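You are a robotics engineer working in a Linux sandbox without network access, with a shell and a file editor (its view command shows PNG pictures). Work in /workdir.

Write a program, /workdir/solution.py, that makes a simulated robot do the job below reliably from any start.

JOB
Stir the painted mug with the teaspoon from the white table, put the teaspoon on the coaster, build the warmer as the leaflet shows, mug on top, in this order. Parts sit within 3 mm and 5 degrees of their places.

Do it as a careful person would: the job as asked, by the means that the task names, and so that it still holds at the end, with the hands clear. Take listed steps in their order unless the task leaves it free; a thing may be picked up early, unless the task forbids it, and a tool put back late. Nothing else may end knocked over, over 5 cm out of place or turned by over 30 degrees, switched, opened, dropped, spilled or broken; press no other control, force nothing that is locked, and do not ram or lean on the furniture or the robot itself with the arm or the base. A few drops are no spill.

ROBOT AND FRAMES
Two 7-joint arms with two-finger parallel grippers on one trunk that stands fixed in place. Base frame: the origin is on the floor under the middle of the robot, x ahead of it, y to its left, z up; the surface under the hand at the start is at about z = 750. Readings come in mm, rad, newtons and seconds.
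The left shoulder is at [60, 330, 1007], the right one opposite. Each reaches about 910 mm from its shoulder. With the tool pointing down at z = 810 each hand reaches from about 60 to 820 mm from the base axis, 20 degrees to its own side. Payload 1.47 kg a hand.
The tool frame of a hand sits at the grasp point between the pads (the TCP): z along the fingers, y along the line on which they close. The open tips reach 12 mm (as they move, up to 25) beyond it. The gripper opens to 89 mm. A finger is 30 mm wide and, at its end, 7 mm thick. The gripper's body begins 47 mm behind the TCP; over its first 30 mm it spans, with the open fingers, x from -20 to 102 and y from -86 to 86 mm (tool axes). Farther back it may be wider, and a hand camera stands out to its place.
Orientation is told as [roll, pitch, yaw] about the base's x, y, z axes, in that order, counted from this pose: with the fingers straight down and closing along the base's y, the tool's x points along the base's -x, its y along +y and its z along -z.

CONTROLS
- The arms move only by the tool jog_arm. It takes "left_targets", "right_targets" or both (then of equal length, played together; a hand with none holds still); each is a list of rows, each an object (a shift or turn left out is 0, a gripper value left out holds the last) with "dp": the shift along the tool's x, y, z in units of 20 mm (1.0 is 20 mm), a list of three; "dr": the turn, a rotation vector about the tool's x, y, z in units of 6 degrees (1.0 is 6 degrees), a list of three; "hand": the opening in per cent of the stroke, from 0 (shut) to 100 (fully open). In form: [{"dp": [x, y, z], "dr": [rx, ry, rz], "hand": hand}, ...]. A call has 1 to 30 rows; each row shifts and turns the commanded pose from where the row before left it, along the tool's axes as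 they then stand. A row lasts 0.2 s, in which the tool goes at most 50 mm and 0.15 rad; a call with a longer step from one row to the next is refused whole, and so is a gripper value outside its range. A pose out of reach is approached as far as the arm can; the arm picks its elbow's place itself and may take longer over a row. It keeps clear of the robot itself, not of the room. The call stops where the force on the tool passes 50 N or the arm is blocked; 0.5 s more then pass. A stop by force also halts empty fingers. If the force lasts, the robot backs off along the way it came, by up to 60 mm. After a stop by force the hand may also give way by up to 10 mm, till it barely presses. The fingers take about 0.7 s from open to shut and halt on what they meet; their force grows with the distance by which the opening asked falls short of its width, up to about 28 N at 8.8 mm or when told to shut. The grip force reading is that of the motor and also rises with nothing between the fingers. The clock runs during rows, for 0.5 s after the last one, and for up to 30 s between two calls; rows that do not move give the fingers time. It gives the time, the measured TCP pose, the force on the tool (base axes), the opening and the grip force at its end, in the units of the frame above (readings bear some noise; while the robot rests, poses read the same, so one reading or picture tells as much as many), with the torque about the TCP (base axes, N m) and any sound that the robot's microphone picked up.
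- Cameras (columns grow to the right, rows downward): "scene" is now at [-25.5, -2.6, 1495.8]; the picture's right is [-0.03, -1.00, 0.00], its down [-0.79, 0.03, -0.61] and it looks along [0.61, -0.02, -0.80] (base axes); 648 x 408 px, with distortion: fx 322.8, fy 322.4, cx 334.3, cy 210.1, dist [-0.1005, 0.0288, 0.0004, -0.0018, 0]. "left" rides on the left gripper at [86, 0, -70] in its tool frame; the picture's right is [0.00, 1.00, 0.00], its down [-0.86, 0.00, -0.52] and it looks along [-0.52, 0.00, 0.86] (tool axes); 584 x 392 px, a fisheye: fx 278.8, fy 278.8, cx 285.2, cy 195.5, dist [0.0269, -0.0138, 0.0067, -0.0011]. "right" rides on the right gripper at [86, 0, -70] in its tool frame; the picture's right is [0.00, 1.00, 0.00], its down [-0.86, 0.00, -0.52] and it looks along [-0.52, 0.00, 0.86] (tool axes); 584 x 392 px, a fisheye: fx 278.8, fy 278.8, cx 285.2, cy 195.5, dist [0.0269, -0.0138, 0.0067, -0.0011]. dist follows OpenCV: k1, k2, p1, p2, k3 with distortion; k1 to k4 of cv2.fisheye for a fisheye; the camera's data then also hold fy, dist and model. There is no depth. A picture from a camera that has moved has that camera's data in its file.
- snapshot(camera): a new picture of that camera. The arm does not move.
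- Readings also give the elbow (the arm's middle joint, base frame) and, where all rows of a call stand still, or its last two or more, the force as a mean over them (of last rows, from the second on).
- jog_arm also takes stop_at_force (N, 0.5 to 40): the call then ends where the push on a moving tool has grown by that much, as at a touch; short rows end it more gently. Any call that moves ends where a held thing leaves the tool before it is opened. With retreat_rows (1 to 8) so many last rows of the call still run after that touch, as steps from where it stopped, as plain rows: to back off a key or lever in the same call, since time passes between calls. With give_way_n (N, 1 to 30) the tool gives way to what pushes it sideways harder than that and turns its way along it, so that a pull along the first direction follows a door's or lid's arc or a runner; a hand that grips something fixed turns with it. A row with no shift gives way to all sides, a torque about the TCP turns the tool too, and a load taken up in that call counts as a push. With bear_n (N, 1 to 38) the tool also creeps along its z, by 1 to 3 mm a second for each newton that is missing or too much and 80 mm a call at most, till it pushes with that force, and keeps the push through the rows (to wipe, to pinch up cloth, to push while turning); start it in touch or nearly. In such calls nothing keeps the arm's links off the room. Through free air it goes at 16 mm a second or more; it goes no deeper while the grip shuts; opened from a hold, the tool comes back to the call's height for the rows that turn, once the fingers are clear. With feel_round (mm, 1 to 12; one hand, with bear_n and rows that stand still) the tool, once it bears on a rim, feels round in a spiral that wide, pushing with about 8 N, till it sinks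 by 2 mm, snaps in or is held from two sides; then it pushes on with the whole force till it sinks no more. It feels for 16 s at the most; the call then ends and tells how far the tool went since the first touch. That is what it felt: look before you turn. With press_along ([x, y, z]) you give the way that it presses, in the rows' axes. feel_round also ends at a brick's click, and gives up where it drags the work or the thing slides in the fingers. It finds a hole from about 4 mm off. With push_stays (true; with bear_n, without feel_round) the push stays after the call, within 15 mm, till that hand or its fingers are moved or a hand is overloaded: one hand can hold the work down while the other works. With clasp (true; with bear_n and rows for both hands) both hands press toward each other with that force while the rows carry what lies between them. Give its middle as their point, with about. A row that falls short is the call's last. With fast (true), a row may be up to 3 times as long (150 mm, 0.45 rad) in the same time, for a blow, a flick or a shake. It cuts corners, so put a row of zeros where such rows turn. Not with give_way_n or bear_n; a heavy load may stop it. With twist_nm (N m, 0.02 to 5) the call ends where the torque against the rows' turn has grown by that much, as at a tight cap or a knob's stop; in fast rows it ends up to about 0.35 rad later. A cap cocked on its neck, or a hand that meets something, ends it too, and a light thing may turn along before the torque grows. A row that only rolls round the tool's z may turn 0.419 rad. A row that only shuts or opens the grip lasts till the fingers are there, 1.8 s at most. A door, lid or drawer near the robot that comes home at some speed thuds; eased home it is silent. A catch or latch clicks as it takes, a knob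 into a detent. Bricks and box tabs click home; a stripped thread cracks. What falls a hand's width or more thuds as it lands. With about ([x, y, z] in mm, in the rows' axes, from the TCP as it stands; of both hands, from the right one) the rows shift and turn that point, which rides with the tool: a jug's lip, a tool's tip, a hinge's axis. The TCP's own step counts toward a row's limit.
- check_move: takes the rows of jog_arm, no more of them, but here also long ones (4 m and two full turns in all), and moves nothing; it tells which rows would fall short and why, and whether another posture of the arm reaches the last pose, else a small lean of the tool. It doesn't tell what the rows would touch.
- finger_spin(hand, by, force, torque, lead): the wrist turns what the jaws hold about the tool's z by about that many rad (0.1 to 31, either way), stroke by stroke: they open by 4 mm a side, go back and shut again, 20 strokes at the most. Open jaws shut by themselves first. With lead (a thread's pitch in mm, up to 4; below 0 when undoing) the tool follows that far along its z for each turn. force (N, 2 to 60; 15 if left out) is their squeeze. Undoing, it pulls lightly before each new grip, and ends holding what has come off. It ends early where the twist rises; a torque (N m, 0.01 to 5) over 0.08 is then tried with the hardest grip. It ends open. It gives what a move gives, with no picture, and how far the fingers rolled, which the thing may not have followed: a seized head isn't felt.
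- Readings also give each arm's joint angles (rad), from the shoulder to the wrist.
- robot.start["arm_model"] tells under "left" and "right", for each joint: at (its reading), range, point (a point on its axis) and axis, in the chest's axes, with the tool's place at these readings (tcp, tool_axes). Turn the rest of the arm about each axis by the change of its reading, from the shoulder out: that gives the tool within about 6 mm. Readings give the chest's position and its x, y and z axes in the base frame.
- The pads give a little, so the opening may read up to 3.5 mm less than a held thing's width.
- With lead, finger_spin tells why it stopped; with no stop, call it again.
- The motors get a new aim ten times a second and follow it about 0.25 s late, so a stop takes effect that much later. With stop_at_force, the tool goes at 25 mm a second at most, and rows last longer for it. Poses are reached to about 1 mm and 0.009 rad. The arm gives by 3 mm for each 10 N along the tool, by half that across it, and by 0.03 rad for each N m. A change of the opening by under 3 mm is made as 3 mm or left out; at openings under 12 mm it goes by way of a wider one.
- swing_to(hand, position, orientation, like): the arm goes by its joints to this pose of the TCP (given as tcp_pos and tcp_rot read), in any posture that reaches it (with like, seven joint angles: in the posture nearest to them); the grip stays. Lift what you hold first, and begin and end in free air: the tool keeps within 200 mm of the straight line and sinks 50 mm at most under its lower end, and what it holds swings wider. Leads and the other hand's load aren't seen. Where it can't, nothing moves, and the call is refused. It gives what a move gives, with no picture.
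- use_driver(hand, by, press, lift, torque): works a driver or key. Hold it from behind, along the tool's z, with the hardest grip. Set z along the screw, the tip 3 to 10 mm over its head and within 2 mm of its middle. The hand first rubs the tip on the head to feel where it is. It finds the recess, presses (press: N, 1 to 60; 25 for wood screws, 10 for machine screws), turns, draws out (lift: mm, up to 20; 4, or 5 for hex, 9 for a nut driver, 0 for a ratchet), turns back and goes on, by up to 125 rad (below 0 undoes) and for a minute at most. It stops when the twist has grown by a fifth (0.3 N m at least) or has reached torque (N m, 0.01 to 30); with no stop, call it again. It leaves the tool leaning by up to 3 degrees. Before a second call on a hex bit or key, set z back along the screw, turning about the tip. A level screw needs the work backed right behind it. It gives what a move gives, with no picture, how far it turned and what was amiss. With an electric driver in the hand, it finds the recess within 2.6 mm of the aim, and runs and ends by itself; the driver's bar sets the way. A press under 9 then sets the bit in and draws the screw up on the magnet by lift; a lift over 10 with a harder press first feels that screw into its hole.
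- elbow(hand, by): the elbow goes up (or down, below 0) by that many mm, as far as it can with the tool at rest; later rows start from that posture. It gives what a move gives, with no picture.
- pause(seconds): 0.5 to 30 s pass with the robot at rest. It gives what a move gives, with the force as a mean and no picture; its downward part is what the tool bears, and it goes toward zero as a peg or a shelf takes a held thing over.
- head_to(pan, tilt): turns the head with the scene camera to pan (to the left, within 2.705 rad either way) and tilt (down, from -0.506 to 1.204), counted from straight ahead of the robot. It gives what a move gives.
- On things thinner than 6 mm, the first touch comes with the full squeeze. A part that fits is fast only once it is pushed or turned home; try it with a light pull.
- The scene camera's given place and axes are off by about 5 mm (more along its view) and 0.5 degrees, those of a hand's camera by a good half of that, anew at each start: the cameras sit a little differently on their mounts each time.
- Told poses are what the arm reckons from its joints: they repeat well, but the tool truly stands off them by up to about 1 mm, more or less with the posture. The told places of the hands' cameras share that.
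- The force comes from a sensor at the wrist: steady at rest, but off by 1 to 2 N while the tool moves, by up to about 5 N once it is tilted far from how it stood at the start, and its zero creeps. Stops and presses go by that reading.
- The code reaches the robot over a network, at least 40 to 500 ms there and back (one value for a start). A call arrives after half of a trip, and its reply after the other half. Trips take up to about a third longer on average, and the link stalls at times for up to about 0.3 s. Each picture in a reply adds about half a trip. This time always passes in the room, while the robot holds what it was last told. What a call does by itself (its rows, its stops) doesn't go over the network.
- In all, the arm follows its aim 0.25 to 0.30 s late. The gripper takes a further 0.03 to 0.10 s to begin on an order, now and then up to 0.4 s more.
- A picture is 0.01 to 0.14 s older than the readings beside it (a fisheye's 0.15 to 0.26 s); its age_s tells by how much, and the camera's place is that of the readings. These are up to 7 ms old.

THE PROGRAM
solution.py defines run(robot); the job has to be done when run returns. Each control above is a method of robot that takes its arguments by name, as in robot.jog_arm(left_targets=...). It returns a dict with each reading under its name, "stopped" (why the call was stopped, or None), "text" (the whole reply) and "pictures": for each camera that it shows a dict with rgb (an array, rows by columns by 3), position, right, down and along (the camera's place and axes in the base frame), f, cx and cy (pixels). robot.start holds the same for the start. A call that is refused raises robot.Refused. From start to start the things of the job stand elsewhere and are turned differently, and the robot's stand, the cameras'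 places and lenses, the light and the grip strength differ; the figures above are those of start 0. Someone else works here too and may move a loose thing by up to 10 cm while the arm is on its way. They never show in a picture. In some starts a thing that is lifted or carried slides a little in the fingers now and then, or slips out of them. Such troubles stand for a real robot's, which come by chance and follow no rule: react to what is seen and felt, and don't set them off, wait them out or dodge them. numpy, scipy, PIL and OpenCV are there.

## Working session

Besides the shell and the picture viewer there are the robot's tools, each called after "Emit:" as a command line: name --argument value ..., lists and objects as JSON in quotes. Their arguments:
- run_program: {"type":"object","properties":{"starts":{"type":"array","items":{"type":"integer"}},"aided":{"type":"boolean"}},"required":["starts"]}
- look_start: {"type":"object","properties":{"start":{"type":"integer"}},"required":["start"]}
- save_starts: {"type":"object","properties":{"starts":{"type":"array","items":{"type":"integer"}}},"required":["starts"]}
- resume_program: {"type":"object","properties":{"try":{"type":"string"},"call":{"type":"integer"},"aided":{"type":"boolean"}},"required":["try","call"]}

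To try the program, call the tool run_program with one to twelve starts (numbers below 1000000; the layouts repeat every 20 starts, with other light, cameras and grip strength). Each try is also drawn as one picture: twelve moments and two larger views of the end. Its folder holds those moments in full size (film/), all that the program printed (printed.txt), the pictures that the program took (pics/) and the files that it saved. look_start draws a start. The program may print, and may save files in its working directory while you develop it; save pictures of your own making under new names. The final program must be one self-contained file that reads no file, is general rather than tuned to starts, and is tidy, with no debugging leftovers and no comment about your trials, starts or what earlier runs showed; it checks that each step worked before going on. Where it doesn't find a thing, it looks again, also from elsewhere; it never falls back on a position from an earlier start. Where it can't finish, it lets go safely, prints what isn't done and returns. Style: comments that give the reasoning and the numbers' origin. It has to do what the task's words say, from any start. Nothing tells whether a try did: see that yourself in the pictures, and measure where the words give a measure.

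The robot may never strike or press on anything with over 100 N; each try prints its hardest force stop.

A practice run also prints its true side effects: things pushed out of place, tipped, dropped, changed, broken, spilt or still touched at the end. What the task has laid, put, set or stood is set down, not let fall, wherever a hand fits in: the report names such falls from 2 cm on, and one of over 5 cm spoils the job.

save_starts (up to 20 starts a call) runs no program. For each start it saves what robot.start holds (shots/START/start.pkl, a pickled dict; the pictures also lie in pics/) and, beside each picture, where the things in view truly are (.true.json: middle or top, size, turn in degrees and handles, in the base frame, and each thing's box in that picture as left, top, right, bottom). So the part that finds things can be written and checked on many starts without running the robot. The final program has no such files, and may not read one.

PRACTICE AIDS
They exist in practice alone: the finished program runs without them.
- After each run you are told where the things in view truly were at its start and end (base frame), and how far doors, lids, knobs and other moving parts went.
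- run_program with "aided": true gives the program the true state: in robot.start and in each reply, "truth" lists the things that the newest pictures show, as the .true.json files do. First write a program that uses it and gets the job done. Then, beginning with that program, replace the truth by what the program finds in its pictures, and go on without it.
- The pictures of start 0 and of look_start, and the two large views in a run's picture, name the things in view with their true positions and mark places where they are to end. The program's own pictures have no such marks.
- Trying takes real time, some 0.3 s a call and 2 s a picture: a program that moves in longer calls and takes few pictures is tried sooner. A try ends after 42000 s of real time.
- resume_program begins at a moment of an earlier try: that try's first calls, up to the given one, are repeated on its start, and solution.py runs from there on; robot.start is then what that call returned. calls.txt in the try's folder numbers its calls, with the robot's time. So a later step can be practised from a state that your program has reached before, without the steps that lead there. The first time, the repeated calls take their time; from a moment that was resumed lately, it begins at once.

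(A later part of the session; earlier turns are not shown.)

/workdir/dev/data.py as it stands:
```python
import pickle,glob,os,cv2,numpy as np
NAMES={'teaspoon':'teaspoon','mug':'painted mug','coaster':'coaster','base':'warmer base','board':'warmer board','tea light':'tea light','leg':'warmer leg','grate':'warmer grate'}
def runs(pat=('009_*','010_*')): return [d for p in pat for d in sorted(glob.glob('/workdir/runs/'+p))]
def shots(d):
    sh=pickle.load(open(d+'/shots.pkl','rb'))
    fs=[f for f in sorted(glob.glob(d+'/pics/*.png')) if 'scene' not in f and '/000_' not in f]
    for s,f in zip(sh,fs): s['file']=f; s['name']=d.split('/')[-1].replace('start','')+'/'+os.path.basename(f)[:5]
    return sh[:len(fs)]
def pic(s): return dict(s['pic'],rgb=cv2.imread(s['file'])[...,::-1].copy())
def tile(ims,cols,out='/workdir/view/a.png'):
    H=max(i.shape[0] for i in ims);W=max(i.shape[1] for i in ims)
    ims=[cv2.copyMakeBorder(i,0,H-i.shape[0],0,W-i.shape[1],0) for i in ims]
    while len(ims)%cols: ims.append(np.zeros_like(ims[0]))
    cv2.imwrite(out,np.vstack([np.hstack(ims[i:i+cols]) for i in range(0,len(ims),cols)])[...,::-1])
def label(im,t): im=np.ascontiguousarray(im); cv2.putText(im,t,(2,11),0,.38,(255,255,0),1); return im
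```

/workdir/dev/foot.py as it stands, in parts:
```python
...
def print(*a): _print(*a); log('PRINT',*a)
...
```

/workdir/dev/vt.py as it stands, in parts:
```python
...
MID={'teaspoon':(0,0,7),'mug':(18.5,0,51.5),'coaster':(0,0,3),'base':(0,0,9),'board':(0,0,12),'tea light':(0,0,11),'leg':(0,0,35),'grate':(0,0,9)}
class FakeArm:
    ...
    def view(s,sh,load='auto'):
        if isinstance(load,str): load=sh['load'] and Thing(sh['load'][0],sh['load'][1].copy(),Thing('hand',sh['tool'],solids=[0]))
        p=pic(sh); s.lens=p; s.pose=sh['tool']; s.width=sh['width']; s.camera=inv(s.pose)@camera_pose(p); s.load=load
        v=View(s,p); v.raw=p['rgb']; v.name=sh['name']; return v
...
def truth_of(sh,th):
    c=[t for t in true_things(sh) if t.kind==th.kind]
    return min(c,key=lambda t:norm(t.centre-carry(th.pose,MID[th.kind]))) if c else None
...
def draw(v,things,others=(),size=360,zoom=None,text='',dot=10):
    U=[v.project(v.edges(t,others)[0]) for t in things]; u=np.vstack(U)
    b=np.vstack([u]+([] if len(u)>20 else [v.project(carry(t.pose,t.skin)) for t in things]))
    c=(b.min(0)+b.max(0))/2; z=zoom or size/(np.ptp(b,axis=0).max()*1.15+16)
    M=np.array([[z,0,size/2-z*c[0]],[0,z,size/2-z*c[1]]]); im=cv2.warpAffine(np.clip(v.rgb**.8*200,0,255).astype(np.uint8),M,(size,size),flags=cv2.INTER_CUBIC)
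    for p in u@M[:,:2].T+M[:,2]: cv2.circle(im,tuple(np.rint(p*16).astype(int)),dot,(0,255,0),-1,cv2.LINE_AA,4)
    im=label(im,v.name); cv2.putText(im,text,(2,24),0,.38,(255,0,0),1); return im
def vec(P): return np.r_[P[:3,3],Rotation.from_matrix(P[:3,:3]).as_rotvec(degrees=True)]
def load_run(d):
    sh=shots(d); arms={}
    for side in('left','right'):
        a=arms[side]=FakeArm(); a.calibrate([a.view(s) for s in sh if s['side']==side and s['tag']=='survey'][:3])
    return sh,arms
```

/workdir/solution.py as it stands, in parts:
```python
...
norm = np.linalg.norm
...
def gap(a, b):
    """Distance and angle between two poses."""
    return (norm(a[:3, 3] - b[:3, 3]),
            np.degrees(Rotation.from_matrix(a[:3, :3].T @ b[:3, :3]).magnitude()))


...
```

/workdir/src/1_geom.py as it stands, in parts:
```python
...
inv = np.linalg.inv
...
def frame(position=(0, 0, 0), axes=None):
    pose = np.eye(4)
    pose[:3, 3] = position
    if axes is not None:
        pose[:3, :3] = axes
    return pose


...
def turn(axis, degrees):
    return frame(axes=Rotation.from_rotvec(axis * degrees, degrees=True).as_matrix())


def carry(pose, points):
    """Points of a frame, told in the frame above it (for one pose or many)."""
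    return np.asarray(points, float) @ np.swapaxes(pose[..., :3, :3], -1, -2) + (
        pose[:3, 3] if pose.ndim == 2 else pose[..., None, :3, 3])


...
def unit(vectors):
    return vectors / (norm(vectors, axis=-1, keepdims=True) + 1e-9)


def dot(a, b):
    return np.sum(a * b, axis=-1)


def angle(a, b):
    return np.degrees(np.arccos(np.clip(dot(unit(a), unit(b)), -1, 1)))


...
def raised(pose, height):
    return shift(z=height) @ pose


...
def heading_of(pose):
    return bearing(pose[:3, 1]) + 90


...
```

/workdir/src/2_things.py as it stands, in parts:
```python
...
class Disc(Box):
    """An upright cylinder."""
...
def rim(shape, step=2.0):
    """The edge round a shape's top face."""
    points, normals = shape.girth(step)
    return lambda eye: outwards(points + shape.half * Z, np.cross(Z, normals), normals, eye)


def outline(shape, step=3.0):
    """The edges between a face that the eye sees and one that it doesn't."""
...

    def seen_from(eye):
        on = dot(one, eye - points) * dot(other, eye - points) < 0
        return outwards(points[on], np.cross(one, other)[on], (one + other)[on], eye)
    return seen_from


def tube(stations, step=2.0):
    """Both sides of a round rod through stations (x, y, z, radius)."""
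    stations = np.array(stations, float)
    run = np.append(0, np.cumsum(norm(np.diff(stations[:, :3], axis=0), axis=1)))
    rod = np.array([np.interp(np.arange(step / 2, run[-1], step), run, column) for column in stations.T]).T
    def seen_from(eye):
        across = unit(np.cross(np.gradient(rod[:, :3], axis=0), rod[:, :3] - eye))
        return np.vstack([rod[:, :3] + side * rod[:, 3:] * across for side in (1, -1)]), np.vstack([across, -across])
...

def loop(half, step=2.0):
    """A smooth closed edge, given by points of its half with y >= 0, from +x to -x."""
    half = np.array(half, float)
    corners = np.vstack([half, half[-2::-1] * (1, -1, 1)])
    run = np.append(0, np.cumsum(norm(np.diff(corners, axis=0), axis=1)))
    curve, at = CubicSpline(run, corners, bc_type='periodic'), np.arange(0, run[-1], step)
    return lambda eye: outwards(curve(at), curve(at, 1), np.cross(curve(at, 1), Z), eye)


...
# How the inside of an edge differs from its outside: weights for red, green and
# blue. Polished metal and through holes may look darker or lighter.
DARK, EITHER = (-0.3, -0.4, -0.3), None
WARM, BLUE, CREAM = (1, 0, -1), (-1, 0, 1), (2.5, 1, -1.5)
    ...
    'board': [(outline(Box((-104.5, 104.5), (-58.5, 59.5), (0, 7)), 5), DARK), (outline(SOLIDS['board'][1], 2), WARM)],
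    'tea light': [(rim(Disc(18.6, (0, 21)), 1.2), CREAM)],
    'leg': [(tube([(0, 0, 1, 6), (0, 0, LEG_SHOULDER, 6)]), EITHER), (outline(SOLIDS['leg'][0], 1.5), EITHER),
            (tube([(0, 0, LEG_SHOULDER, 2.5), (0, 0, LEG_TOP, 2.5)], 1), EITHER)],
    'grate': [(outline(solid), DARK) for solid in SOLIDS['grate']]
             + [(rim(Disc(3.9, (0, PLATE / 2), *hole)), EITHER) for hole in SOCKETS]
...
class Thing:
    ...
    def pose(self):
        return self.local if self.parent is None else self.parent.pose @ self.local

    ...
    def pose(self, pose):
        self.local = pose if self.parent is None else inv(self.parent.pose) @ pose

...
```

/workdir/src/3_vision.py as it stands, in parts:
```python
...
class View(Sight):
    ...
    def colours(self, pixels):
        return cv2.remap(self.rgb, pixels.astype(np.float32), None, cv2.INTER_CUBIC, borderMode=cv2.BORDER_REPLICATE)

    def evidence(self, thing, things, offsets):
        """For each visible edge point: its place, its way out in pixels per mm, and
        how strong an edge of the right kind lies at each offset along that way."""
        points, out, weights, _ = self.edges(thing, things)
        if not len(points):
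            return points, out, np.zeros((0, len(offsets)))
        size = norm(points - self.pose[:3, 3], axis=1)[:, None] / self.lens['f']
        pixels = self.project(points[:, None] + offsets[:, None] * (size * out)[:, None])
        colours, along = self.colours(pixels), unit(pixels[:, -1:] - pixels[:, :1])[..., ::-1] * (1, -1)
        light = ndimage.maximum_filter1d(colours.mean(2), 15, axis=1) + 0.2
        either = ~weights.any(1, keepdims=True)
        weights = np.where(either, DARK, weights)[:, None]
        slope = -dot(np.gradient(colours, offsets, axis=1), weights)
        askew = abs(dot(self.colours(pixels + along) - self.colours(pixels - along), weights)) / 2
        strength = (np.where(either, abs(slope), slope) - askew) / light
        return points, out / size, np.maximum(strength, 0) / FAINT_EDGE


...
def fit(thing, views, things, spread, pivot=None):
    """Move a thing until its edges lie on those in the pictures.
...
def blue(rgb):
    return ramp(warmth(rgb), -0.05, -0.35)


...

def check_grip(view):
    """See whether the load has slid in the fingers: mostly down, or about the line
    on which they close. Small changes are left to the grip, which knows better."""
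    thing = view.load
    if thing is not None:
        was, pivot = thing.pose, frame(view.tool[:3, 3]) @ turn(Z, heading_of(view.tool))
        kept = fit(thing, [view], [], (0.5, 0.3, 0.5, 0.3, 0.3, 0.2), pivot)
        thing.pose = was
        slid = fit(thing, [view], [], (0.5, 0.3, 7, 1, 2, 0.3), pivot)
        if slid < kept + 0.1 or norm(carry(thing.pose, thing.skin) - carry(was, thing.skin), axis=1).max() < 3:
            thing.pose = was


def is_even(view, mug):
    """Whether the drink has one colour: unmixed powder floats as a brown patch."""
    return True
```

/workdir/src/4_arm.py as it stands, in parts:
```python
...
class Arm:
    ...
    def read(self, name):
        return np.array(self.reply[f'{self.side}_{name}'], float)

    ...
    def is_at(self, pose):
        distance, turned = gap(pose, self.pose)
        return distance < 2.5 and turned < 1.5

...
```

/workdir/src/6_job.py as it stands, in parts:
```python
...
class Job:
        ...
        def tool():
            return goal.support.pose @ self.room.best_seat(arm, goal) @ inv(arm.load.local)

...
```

Emit:
resume_program --try "013_start109" --call 170 --aided true

```text
start 109: the program crashed; ended at 305 s after 8 calls; force stops 0; side effects: warmer leg is still touched; picture: runs/014_start109/film.png
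truly, at the start (base frame, mm): teaspoon middle [403.0, -201.0, 757.0], turned 103.0 degrees; painted mug middle [568.0, -61.0, 801.0], turned 164.0 degrees; coaster middle [578.0, -456.0, 753.0], turned 78.0 degrees; warmer base middle [562.0, -254.0, 759.0], turned 37.0 degrees; warmer leg middle [492.0, 147.0, 793.0], turned -90.0 degrees; warmer leg middle [532.0, 147.0, 793.0], turned -90.0 degrees; warmer leg middle [492.0, 111.0, 793.0], turned -90.0 degrees; warmer leg middle [532.0, 111.0, 793.0], turned -90.0 degrees; tea light middle [514.0, 69.0, 769.0], turned -90.0 degrees; warmer grate middle [625.0, 105.0, 775.0], turned -90.0 degrees
truly, at the end (base frame, mm): teaspoon middle [576.0, -450.0, 762.0], turned -75.0 degrees; painted mug middle [568.0, -61.0, 801.0], turned 164.0 degrees; coaster middle [577.0, -456.0, 753.0], turned 78.0 degrees; warmer base middle [560.0, -254.0, 759.0], turned 37.0 degrees; warmer leg middle [492.0, 147.0, 793.0], turned -90.0 degrees; warmer leg middle [532.0, 147.0, 793.0], turned -90.0 degrees; warmer leg middle [623.0, -264.0, 803.0], turned 47.0 degrees; warmer leg middle [532.0, 111.0, 793.0], turned -90.0 degrees; tea light middle [561.0, -255.0, 765.0], turned -54.0 degrees; warmer grate middle [625.0, 105.0, 775.0], turned -90.0 degrees; warmer leaflet middle [784.0, -286.0, 883.0], turned -89.0 degrees; small dish middle [725.0, -10.0, 763.0], turned -90.0 degrees; napkin middle [611.0, -627.0, 752.0], its own corners [[539.0, -541.0, 751.0], [536.0, -553.0, 752.0], [544.0, -550.0, 753.0], [546.0, -550.0, 755.0]], 27% lying open; lid middle [930.0, -35.0, 844.0], turned -80.0 degrees; warmer board middle [580.0, 105.0, 762.0], turned -90.0 degrees; spice jar middle [930.0, -35.0, 800.0], turned -80.0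 degrees
truly, parts that move: kitchen scale tare button slides from 0 (shut) to 2 (open) mm: -0 at the start, -0 to -0 on the way, -0 at the end; syrup bottle flip lid turns from 0 (shut) to 150 (open) degrees: -0 at the start, -0 to -0 on the way, -0 at the end
Traceback (most recent call last):
  File "solution.py", line 1290, in run
    a.rise(-3.5,step=2,wait=3); w=W()-w0; p=a.pose[:3,3]; rz=768-p[2]
    ~~~~~~^^^^^^^^^^^^^^^^^^^^
  File "solution.py", line 801, in rise
    return self.move(raised(self.command, height), **how)
           ~~~~~~~~~^^^^^^^^^^^^^^^^^^^^^^^^^^^^^^^^^^^^^
  File "solution.py", line 798, in move
    return self.follow(line(self.command, pose, step) + [pose] * wait, touch)
           ~~~~~~~~~~~^^^^^^^^^^^^^^^^^^^^^^^^^^^^^^^^^^^^^^^^^^^^^^^^^^^^^^^
  File "solution.py", line 794, in follow
    return self.follow(line(self.command, rest[0], 10, 4) + rest, touch, False)
           ~~~~~~~~~~~^^^^^^^^^^^^^^^^^^^^^^^^^^^^^^^^^^^^^^^^^^^^^^^^^^^^^^^^^
  File "solution.py", line 790, in follow
    raise Trouble(f'the {self.side} arm fell short')
<run_path>.Trouble: the right arm fell short
```

```bash
cd /workdir && python3 - <<'E'
for f in('src/4_arm.py','solution.py'):
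    s=open(f).read()
    s=s.replace('''        distance, turned = gap(pose, self.pose)
        return distance < 2.5 and turned < 1.5''','''        distance, turned = gap(pose, self.pose)     # the arm gives by 0.3 mm for each newton
        return distance < 2.5 + 0.4 * norm(self.read('contact_force')) and turned < 2''')
    open(f,'w').write(s)
E
```

```text
(no output)
```

Emit:
resume_program --try "013_start109" --call 170 --aided true

```text
start 109: the program ran to its end; ended at 347 s after 41 calls; force stops 0; side effects: warmer leg is still touched; picture: runs/015_start109/film.png
truly, at the start (base frame, mm): teaspoon middle [403.0, -201.0, 757.0], turned 103.0 degrees; painted mug middle [568.0, -61.0, 801.0], turned 164.0 degrees; coaster middle [578.0, -456.0, 753.0], turned 78.0 degrees; warmer base middle [562.0, -254.0, 759.0], turned 37.0 degrees; warmer leg middle [492.0, 147.0, 793.0], turned -90.0 degrees; warmer leg middle [532.0, 147.0, 793.0], turned -90.0 degrees; warmer leg middle [492.0, 111.0, 793.0], turned -90.0 degrees; warmer leg middle [532.0, 111.0, 793.0], turned -90.0 degrees; tea light middle [514.0, 69.0, 769.0], turned -90.0 degrees; warmer grate middle [625.0, 105.0, 775.0], turned -90.0 degrees
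truly, at the end (base frame, mm): teaspoon middle [576.0, -450.0, 762.0], turned -75.0 degrees; painted mug middle [568.0, -61.0, 801.0], turned 164.0 degrees; coaster middle [577.0, -456.0, 753.0], turned 78.0 degrees; warmer base middle [560.0, -254.0, 759.0], turned 37.0 degrees; warmer leg middle [492.0, 147.0, 793.0], turned -90.0 degrees; warmer leg middle [532.0, 147.0, 793.0], turned -90.0 degrees; warmer leg middle [617.0, -263.0, 803.0], turned 47.0 degrees; warmer leg middle [532.0, 111.0, 793.0], turned -90.0 degrees; tea light middle [561.0, -254.0, 765.0], turned -54.0 degrees; warmer grate middle [625.0, 105.0, 775.0], turned -90.0 degrees; warmer leaflet middle [784.0, -286.0, 883.0], turned -89.0 degrees; small dish middle [725.0, -10.0, 763.0], turned -90.0 degrees; napkin middle [611.0, -627.0, 752.0], its own corners [[539.0, -541.0, 751.0], [536.0, -553.0, 752.0], [544.0, -550.0, 753.0], [546.0, -550.0, 755.0]], 27% lying open; warmer board middle [580.0, 105.0, 762.0], turned -90.0 degrees; lid middle [930.0, -35.0, 844.0], turned -80.0 degrees; spice jar middle [930.0, -35.0, 800.0], turned -80.0 degrees
(3, 0) 825.1 w [-2.    0.1   5.3  -0.06  0.11 -0.01] r [  0.79 -12.4 ] after [0.1  0.   0.   0.   0.01 0.  ] [[559.0, -254.0, 759.0]]
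(-3, 0) 825.0 w [-1.8  -0.2   5.8  -0.02  0.11  0.  ] r [-1.28 -1.48] after [-0.2  -0.1  -0.2   0.01 -0.04  0.  ] [[559.0, -254.0, 759.0]]
(0, 3) 825.1 w [-1.6  -0.3   5.4  -0.01  0.17  0.01] r [-14.56   1.32] after [0.2  0.1  0.6  0.   0.03 0.01] [[559.0, -254.0, 759.0]]
(0, -3) 825.2 w [-2.2  -0.1   5.5  -0.04  0.14  0.  ] r [-2.57 -6.23] after [-0.1   0.1   0.9  -0.04 -0.05  0.  ] [[559.0, -254.0, 759.0]]
solution.py:1291: RuntimeWarning: divide by zero encountered in divide
  r=np.array([rz*w[0]-1000*w[4],1000*w[3]+rz*w[1]])/w[2]
(1.5, 1.5) 817.9 w [ 0.1  -0.3   0.    0.05  0.01  0.  ] r [-inf  inf] after [ 0.1  -0.2   0.2   0.04  0.01  0.  ] [[560.0, -254.0, 759.0]]
(-1.5, -1.5) 824.9 w [-1.8  -0.3   6.    0.    0.11  0.  ] r [-1.17  2.86] after [-0.1  -0.2   0.    0.03 -0.03  0.  ] [[560.0, -254.0, 759.0]]
(1.5, -1.5) 825.2 w [-2.4  -0.2   5.7  -0.02  0.1   0.  ] r [ 6.54 -1.5 ] after [-0.2   0.    0.9   0.01 -0.02  0.  ] [[560.0, -254.0, 759.0]]
(-1.5, 1.5) 825.1 w [-1.9   0.    4.9  -0.03  0.12  0.  ] r [-2.35 -6.12] after [0.1  0.2  0.   0.   0.   0.01] [[560.0, -254.0, 759.0]]
```

```bash
cd /workdir; cat > /tmp/m2.py <<'E'
exec(open('/workdir/dev/vt.py').read())
ims=[]; seen=collections.Counter()
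for d in runs(['013_*']):
    sh,arms=load_run(d)
    for s in sh:
        if s['tag'][0]=='last_look' and s['load'] and s['load'][0]=='leg':
            t=round((90-angle(s['tool'][:3,0],Z))/12)*12; seen[d,t]+=1
            if seen[d,t]>1: continue
            v=arms[s['side']].view(s); ims.append((t,draw(v,[v.load],size=260,zoom=1.7,text='tilt %d'%t,dot=4)))
tile([i for _,i in sorted(ims,key=lambda x:x[0])][:12],6)
E
python3 /tmp/m2.py
```

```text
(no output)
```

View /workdir/view/a.png

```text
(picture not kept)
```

```bash
cd /workdir && python3 - <<'E'
s=open('src/2_things.py').read()
old=s[s.index("    def seen_from(eye):\n        across = unit(np.cross(np.gradient"):s.index("def loop(")]
new='''    def seen_from(eye):
        across = np.cross(unit(np.gradient(rod[:, :3], axis=0)), unit(rod[:, :3] - eye))
        keep = np.diff(np.cumsum(norm(across, axis=1)).round(), prepend=0) > 0     # fewer where seen end on
        out = np.vstack([unit(across[keep]), -unit(across[keep])])
        both = np.tile(rod[keep], (2, 1))
        return both[:, :3] + both[:, 3:] * out, out
    return seen_from


'''
s=s.replace(old,new)
old=s[s.index("    'leg': [(tube("):s.index("    'grate': [(outline(solid)")]
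new='''    'leg': [(tube([(0, 0, 1, 6), (0, 0, 61, 6)], 3), EITHER), (outline(Disc(6, (0.7, 61.5)), 0.7), EITHER),
            (tube([(0, 0, 62, 2.5), (0, 0, 69, 2.5)], 1), EITHER), (outline(Disc(2.5, (62, 69.3)), 0.7), EITHER)],
'''
s=s.replace(old,new)
s=s.replace("rim(Disc(18.6, (0, 21)), 1.2)","rim(Disc(18.8, (0, 21)), 1.2)")
s=s.replace("# blue. Polished metal and through holes may look darker or lighter.","# blue. Polished metal and through holes may differ in any way.")
open('src/2_things.py','w').write(s)
s=open('src/3_vision.py').read()
old=s[s.index("        either = ~weights.any"):s.index("        return points, out / size")]
new='''
        def contrast(change):
            any_way = np.maximum(abs(change @ DARK), abs(change @ WARM) * 0.8)
            return np.where(weights.any(1, keepdims=True), -dot(change, weights[:, None]), any_way)

        askew = abs(contrast(self.colours(pixels + along) - self.colours(pixels - along))) / 2
        strength = (contrast(np.gradient(colours, offsets, axis=1)) - askew) / light
'''
s=s.replace(old,new)
open('src/3_vision.py','w').write(s)
E
cat > /tmp/m3.py <<'E'
exec(open('/workdir/dev/vt.py').read())
ims=[]; seen=collections.Counter()
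for d in runs(['010_start1[0-4]','009_start2']):
    sh,arms=load_run(d)
    for s in sh:
        if s['tag']=='close' and s['load'] and s['load'][0]=='leg':
            t=round((90-angle(s['tool'][:3,0],Z))/12)*12; seen[t]+=1
            if seen[t] not in(1,4): continue
            v=arms[s['side']].view(s); th=v.load; was=th.pose; pv=frame(v.tool[:3,3])@turn(Z,heading_of(v.tool))
            sc=fit(th,[v],[],(1.5,.4,.4,.3,2,0),pv); e=vec(inv(pv)@th.pose@inv(was)@pv)
            ims.append((t,draw(v,[v.load],size=640,text='t%d %.2f x%.1f ry%.1f'%(t,sc,e[0],e[4]),dot=8)[:,220:420]))
tile([i for _,i in sorted(ims,key=lambda x:x[0])][:8],8)
E
python3 /tmp/m3.py
```

```text
(no output)
```

View /workdir/view/a.png

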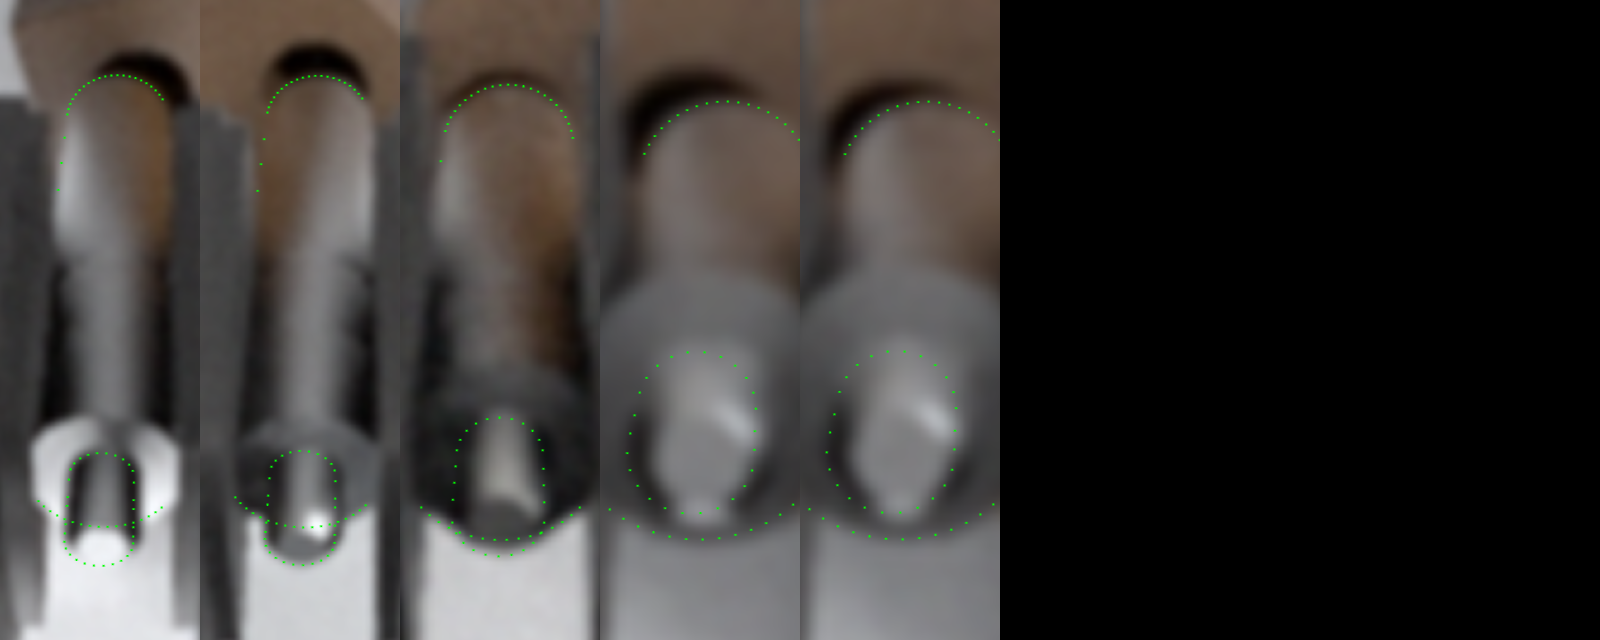

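```bash
cd /workdir && cat > /tmp/g1.py <<'E'
exec(open('/workdir/dev/vt.py').read())
R=collections.defaultdict(list); SC=[]; _f=fit
def fit(*a): s=_f(*a); SC.append(s); return s
for d in runs():
    sh,arms=load_run(d); prev=None
    for s in sh:
        ok=s['tag'] in('over','close') and s['load'] and prev!=s['tag'] and s['load'][0] in sys.argv[1:]; prev=s['tag']
        if not ok: continue
        t=round((90-angle(s['tool'][:3,0],Z))/12)*12
        v=arms[s['side']].view(s); th=v.load; P=th.pose; tr=truth_of(s,th)
        if tr is None or norm(tr.centre-carry(P,MID[th.kind]))>1.8: continue
        for up in(0,5,12,18):
            if up>10 and th.kind in('tea light','grate') or up>5 and th.kind=='teaspoon': continue
            th.pose=raised(P,up); SC.clear(); check_grip(v); e=th.place-P[:3,3]
            R[th.kind+(str(t) if th.kind=='leg' else ''),up].append((norm(e[:2]),abs(e[2]),gap(P,th.pose)[1],SC[0],max(SC[1:])))
for k in sorted(R):
    r=np.array(R[k]); print(k,len(r),'bad',((r[:,0]>1.5)|(r[:,1]>3)).sum(),'p90 xy,z,rot',np.percentile(r[:,:3],90,axis=0),'kept',np.percentile(r[:,3],[5,50,95]),'slid',np.percentile(r[:,4],[5,50]))
E
(python3 /tmp/g1.py leg & python3 /tmp/g1.py teaspoon "tea light" grate mug; wait)
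```

```text
('grate', 0) 14 bad 0 p90 xy,z,rot [0. 0. 0.] kept [0.71 0.76 0.79] slid [0.7  0.76]
('grate', 5) 14 bad 1 p90 xy,z,rot [1.09 1.51 0.99] kept [0.49 0.57 0.67] slid [0.7  0.76]
('mug', 0) 17 bad 0 p90 xy,z,rot [0. 0. 0.] kept [0.54 0.62 0.71] slid [0.58 0.65]
('mug', 5) 17 bad 1 p90 xy,z,rot [1.29 1.32 1.35] kept [0.26 0.36 0.51] slid [0.58 0.66]
('mug', 12) 17 bad 0 p90 xy,z,rot [0.97 1.36 1.18] kept [0.1  0.24 0.35] slid [0.58 0.66]
('mug', 18) 17 bad 4 p90 xy,z,rot [ 0.79 18.    1.11] kept [0.05 0.13 0.24] slid [0.21 0.66]
('tea light', 0) 24 bad 4 p90 xy,z,rot [0.88 4.22 1.12] kept [0.4  0.61 0.92] slid [0.58 0.77]
('tea light', 5) 24 bad 7 p90 xy,z,rot [1.21 5.   2.97] kept [0.27 0.52 0.87] slid [0.56 0.78]
('teaspoon', 0) 32 bad 6 p90 xy,z,rot [1.49 2.94 2.53] kept [0.52 0.64 0.72] slid [0.6  0.72]
('teaspoon', 5) 32 bad 26 p90 xy,z,rot [1.37 5.   2.51] kept [0.45 0.63 0.75] slid [0.59 0.72]
('leg0', 0) 15 bad 0 p90 xy,z,rot [0. 0. 0.] kept [0.42 0.62 0.69] slid [0.48 0.64]
('leg0', 5) 15 bad 12 p90 xy,z,rot [2.56 5.   2.71] kept [0.24 0.33 0.41] slid [0.37 0.52]
('leg0', 12) 15 bad 10 p90 xy,z,rot [2.21 5.44 2.71] kept [0.04 0.14 0.31] slid [0.32 0.51]
('leg0', 18) 15 bad 14 p90 xy,z,rot [ 2.21 14.72  3.24] kept [0.05 0.13 0.21] slid [0.32 0.46]
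('leg12', 0) 17 bad 0 p90 xy,z,rot [0. 0. 0.] kept [0.55 0.7  0.76] slid [0.57 0.71]
('leg12', 5) 17 bad 9 p90 xy,z,rot [0.78 5.   0.9 ] kept [0.32 0.44 0.53] slid [0.39 0.62]
('leg12', 12) 17 bad 9 p90 xy,z,rot [1.22 4.49 1.46] kept [0.1  0.16 0.29] slid [0.43 0.57]
('leg12', 18) 17 bad 12 p90 xy,z,rot [1.21 7.05 1.63] kept [0.05 0.07 0.3 ] slid [0.27 0.54]
('leg24', 0) 25 bad 0 p90 xy,z,rot [0. 0. 0.] kept [0.6  0.7  0.77] slid [0.62 0.71]
('leg24', 5) 25 bad 3 p90 xy,z,rot [0.73 3.65 0.69] kept [0.25 0.46 0.62] slid [0.6  0.72]
('leg24', 12) 25 bad 3 p90 xy,z,rot [0.84 2.86 0.75] kept [0.1  0.18 0.27] slid [0.57 0.69]
('leg24', 18) 25 bad 5 p90 xy,z,rot [1.38 4.47 1.78] kept [0.09 0.16 0.29] slid [0.52 0.64]
('leg36', 0) 20 bad 0 p90 xy,z,rot [0. 0. 0.] kept [0.65 0.71 0.79] slid [0.66 0.75]
('leg36', 5) 20 bad 11 p90 xy,z,rot [0.59 5.   0.58] kept [0.46 0.59 0.78] slid [0.66 0.76]
('leg36', 12) 20 bad 3 p90 xy,z,rot [0.94 3.86 0.9 ] kept [0.21 0.32 0.48] slid [0.65 0.75]
('leg36', 18) 20 bad 9 p90 xy,z,rot [1.02 6.59 1.03] kept [0.17 0.23 0.36] slid [0.5  0.73]
('leg48', 0) 4 bad 0 p90 xy,z,rot [0. 0. 0.] kept [0.51 0.63 0.68] slid [0.55 0.65]
('leg48', 5) 4 bad 2 p90 xy,z,rot [0.59 5.   1.04] kept [0.42 0.56 0.6 ] slid [0.6  0.65]
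('leg48', 12) 4 bad 1 p90 xy,z,rot [0.51 3.12 1.09] kept [0.33 0.43 0.51] slid [0.62 0.64]
('leg48', 18) 4 bad 2 p90 xy,z,rot [0.42 4.81 1.13] kept [0.26 0.34 0.45] slid [0.61 0.63]
```

```bash
cd /workdir && python3 - <<'E'
s=open('src/3_vision.py').read()
old=s[s.index("def check_grip"):s.index("def is_even")]
new='''def fit_load(view, spread, slide=0.0):
    """Fit the thing in the hand. Its spread is told along and about the level way
    ahead, the line on which the fingers close, and the vertical."""
    thing, was = view.load, view.load.pose
    thing.pose = raised(was, -slide)
    score = fit(thing, [view], [], spread, frame(view.tool[:3, 3]) @ turn(Z, heading_of(view.tool)))
    fitted, thing.pose = thing.pose, was
    return score, fitted


def check_grip(view):
    """See whether the load has slid in the fingers, which it does downwards. Small
    changes are left out: the grip itself tells its place better."""
    if view.load is not None:
        fits = [fit_load(view, (0.4, 0.3, 0.7, 0.6, 0.8, 0.2), slide) for slide in [0, -3, *range(3, 24, 2)]]
        score, pose = max(fits, key=lambda pair: pair[0])
        if score > max(fits[0][0] + 0.08, 0.5):
            view.load.pose = pose


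'''
s=s.replace(old,new)
open('src/3_vision.py','w').write(s)
E
(python3 /tmp/g1.py leg & python3 /tmp/g1.py teaspoon "tea light" grate mug; wait) | sed 's/  */ /g'
cat > /tmp/m4.py <<'E'
exec(open('/workdir/dev/vt.py').read())
ims=[]; seen=collections.Counter()
for d in runs():
    sh,arms=load_run(d)
    for s in sh:
        if s['tag']=='close' and s['load'] and s['load'][0]=='tea light':
            t=round((90-angle(s['tool'][:3,0],Z))/12)*12; seen[t]+=1
            if seen[t] in(1,2):
                v=arms[s['side']].view(s); th=v.load
                ims.append((t,draw(v,[v.load],size=300,zoom=1.7,text='t%d'%t,dot=8)))
            break
tile([i for _,i in sorted(ims,key=lambda x:x[0])][:10],5)
E
python3 /tmp/m4.py
```

```text
('grate', 0) 14 bad 0 p90 xy,z,rot [0. 0. 0.] kept [0.7 0.76 0.79] slid [0.69 0.75]
('grate', 5) 14 bad 8 p90 xy,z,rot [1. 5. 0.72] kept [0.58 0.7 0.74] slid [0.71 0.76]
('mug', 0) 17 bad 0 p90 xy,z,rot [0. 0. 0.] kept [0.57 0.64 0.73] slid [0.52 0.61]
('mug', 5) 17 bad 4 p90 xy,z,rot [0.85 5. 0.92] kept [0.31 0.5 0.62] slid [0.57 0.64]
('mug', 12) 17 bad 0 p90 xy,z,rot [0.99 1.22 0.98] kept [0.1 0.25 0.35] slid [0.58 0.64]
('mug', 18) 17 bad 0 p90 xy,z,rot [0.99 1.22 0.98] kept [0.07 0.17 0.23] slid [0.58 0.64]
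('tea light', 0) 24 bad 5 p90 xy,z,rot [1.27 6.3 0.8 ] kept [0.44 0.64 0.92] slid [0.48 0.75]
('tea light', 5) 24 bad 15 p90 xy,z,rot [1.13 6.89 0.84] kept [0.25 0.61 0.89] slid [0.49 0.71]
('teaspoon', 0) 32 bad 4 p90 xy,z,rot [0.32 2.89 0.44] kept [0.57 0.67 0.73] slid [0.59 0.7 ]
('teaspoon', 5) 32 bad 31 p90 xy,z,rot [0. 5. 0.] kept [0.57 0.69 0.76] slid [0.6 0.71]
('leg0', 0) 15 bad 0 p90 xy,z,rot [0. 0. 0.] kept [0.43 0.63 0.72] slid [0.37 0.57]
('leg0', 5) 15 bad 3 p90 xy,z,rot [1.2 5. 0.8] kept [0.29 0.41 0.5 ] slid [0.43 0.63]
('leg0', 12) 15 bad 3 p90 xy,z,rot [1.27 8.39 0.84] kept [0.04 0.17 0.32] slid [0.44 0.63]
('leg0', 18) 15 bad 3 p90 xy,z,rot [ 1.27 11.99 0.84] kept [0.04 0.13 0.26] slid [0.44 0.63]
('leg12', 0) 17 bad 0 p90 xy,z,rot [0. 0. 0.] kept [0.56 0.69 0.77] slid [0.46 0.61]
('leg12', 5) 17 bad 1 p90 xy,z,rot [0.72 1.72 0.6 ] kept [0.37 0.49 0.56] slid [0.56 0.71]
('leg12', 12) 17 bad 1 p90 xy,z,rot [0.78 2.15 0.63] kept [0.1 0.16 0.29] slid [0.56 0.71]
('leg12', 18) 17 bad 1 p90 xy,z,rot [0.78 2.15 0.63] kept [0.05 0.08 0.3 ] slid [0.56 0.71]
('leg24', 0) 25 bad 0 p90 xy,z,rot [0. 0. 0.] kept [0.62 0.7 0.77] slid [0.6 0.67]
('leg24', 5) 25 bad 2 p90 xy,z,rot [0.66 1.97 0.41] kept [0.34 0.51 0.62] slid [0.62 0.71]
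('leg24', 12) 25 bad 0 p90 xy,z,rot [0.67 1.12 0.41] kept [0.12 0.21 0.3 ] slid [0.63 0.72]
('leg24', 18) 25 bad 0 p90 xy,z,rot [0.67 1.12 0.41] kept [0.12 0.19 0.33] slid [0.63 0.72]
('leg36', 0) 20 bad 1 p90 xy,z,rot [0. 0. 0.] kept [0.66 0.74 0.8 ] slid [0.64 0.74]
('leg36', 5) 20 bad 11 p90 xy,z,rot [0.73 5.08 0.33] kept [0.47 0.63 0.8 ] slid [0.68 0.77]
('leg36', 12) 20 bad 6 p90 xy,z,rot [0.84 4.65 0.49] kept [0.22 0.37 0.47] slid [0.68 0.76]
('leg36', 18) 20 bad 6 p90 xy,z,rot [0.84 4.65 0.49] kept [0.18 0.26 0.39] slid [0.68 0.76]
('leg48', 0) 4 bad 0 p90 xy,z,rot [0. 0. 0.] kept [0.56 0.62 0.67] slid [0.58 0.64]
('leg48', 5) 4 bad 2 p90 xy,z,rot [0.25 5. 0.21] kept [0.45 0.56 0.59] slid [0.56 0.63]
('leg48', 12) 4 bad 0 p90 xy,z,rot [0.27 1.1 0.33] kept [0.36 0.44 0.52] slid [0.57 0.63]
('leg48', 18) 4 bad 0 p90 xy,z,rot [0.27 1.1 0.33] kept [0.28 0.35 0.48] slid [0.57 0.63]
```

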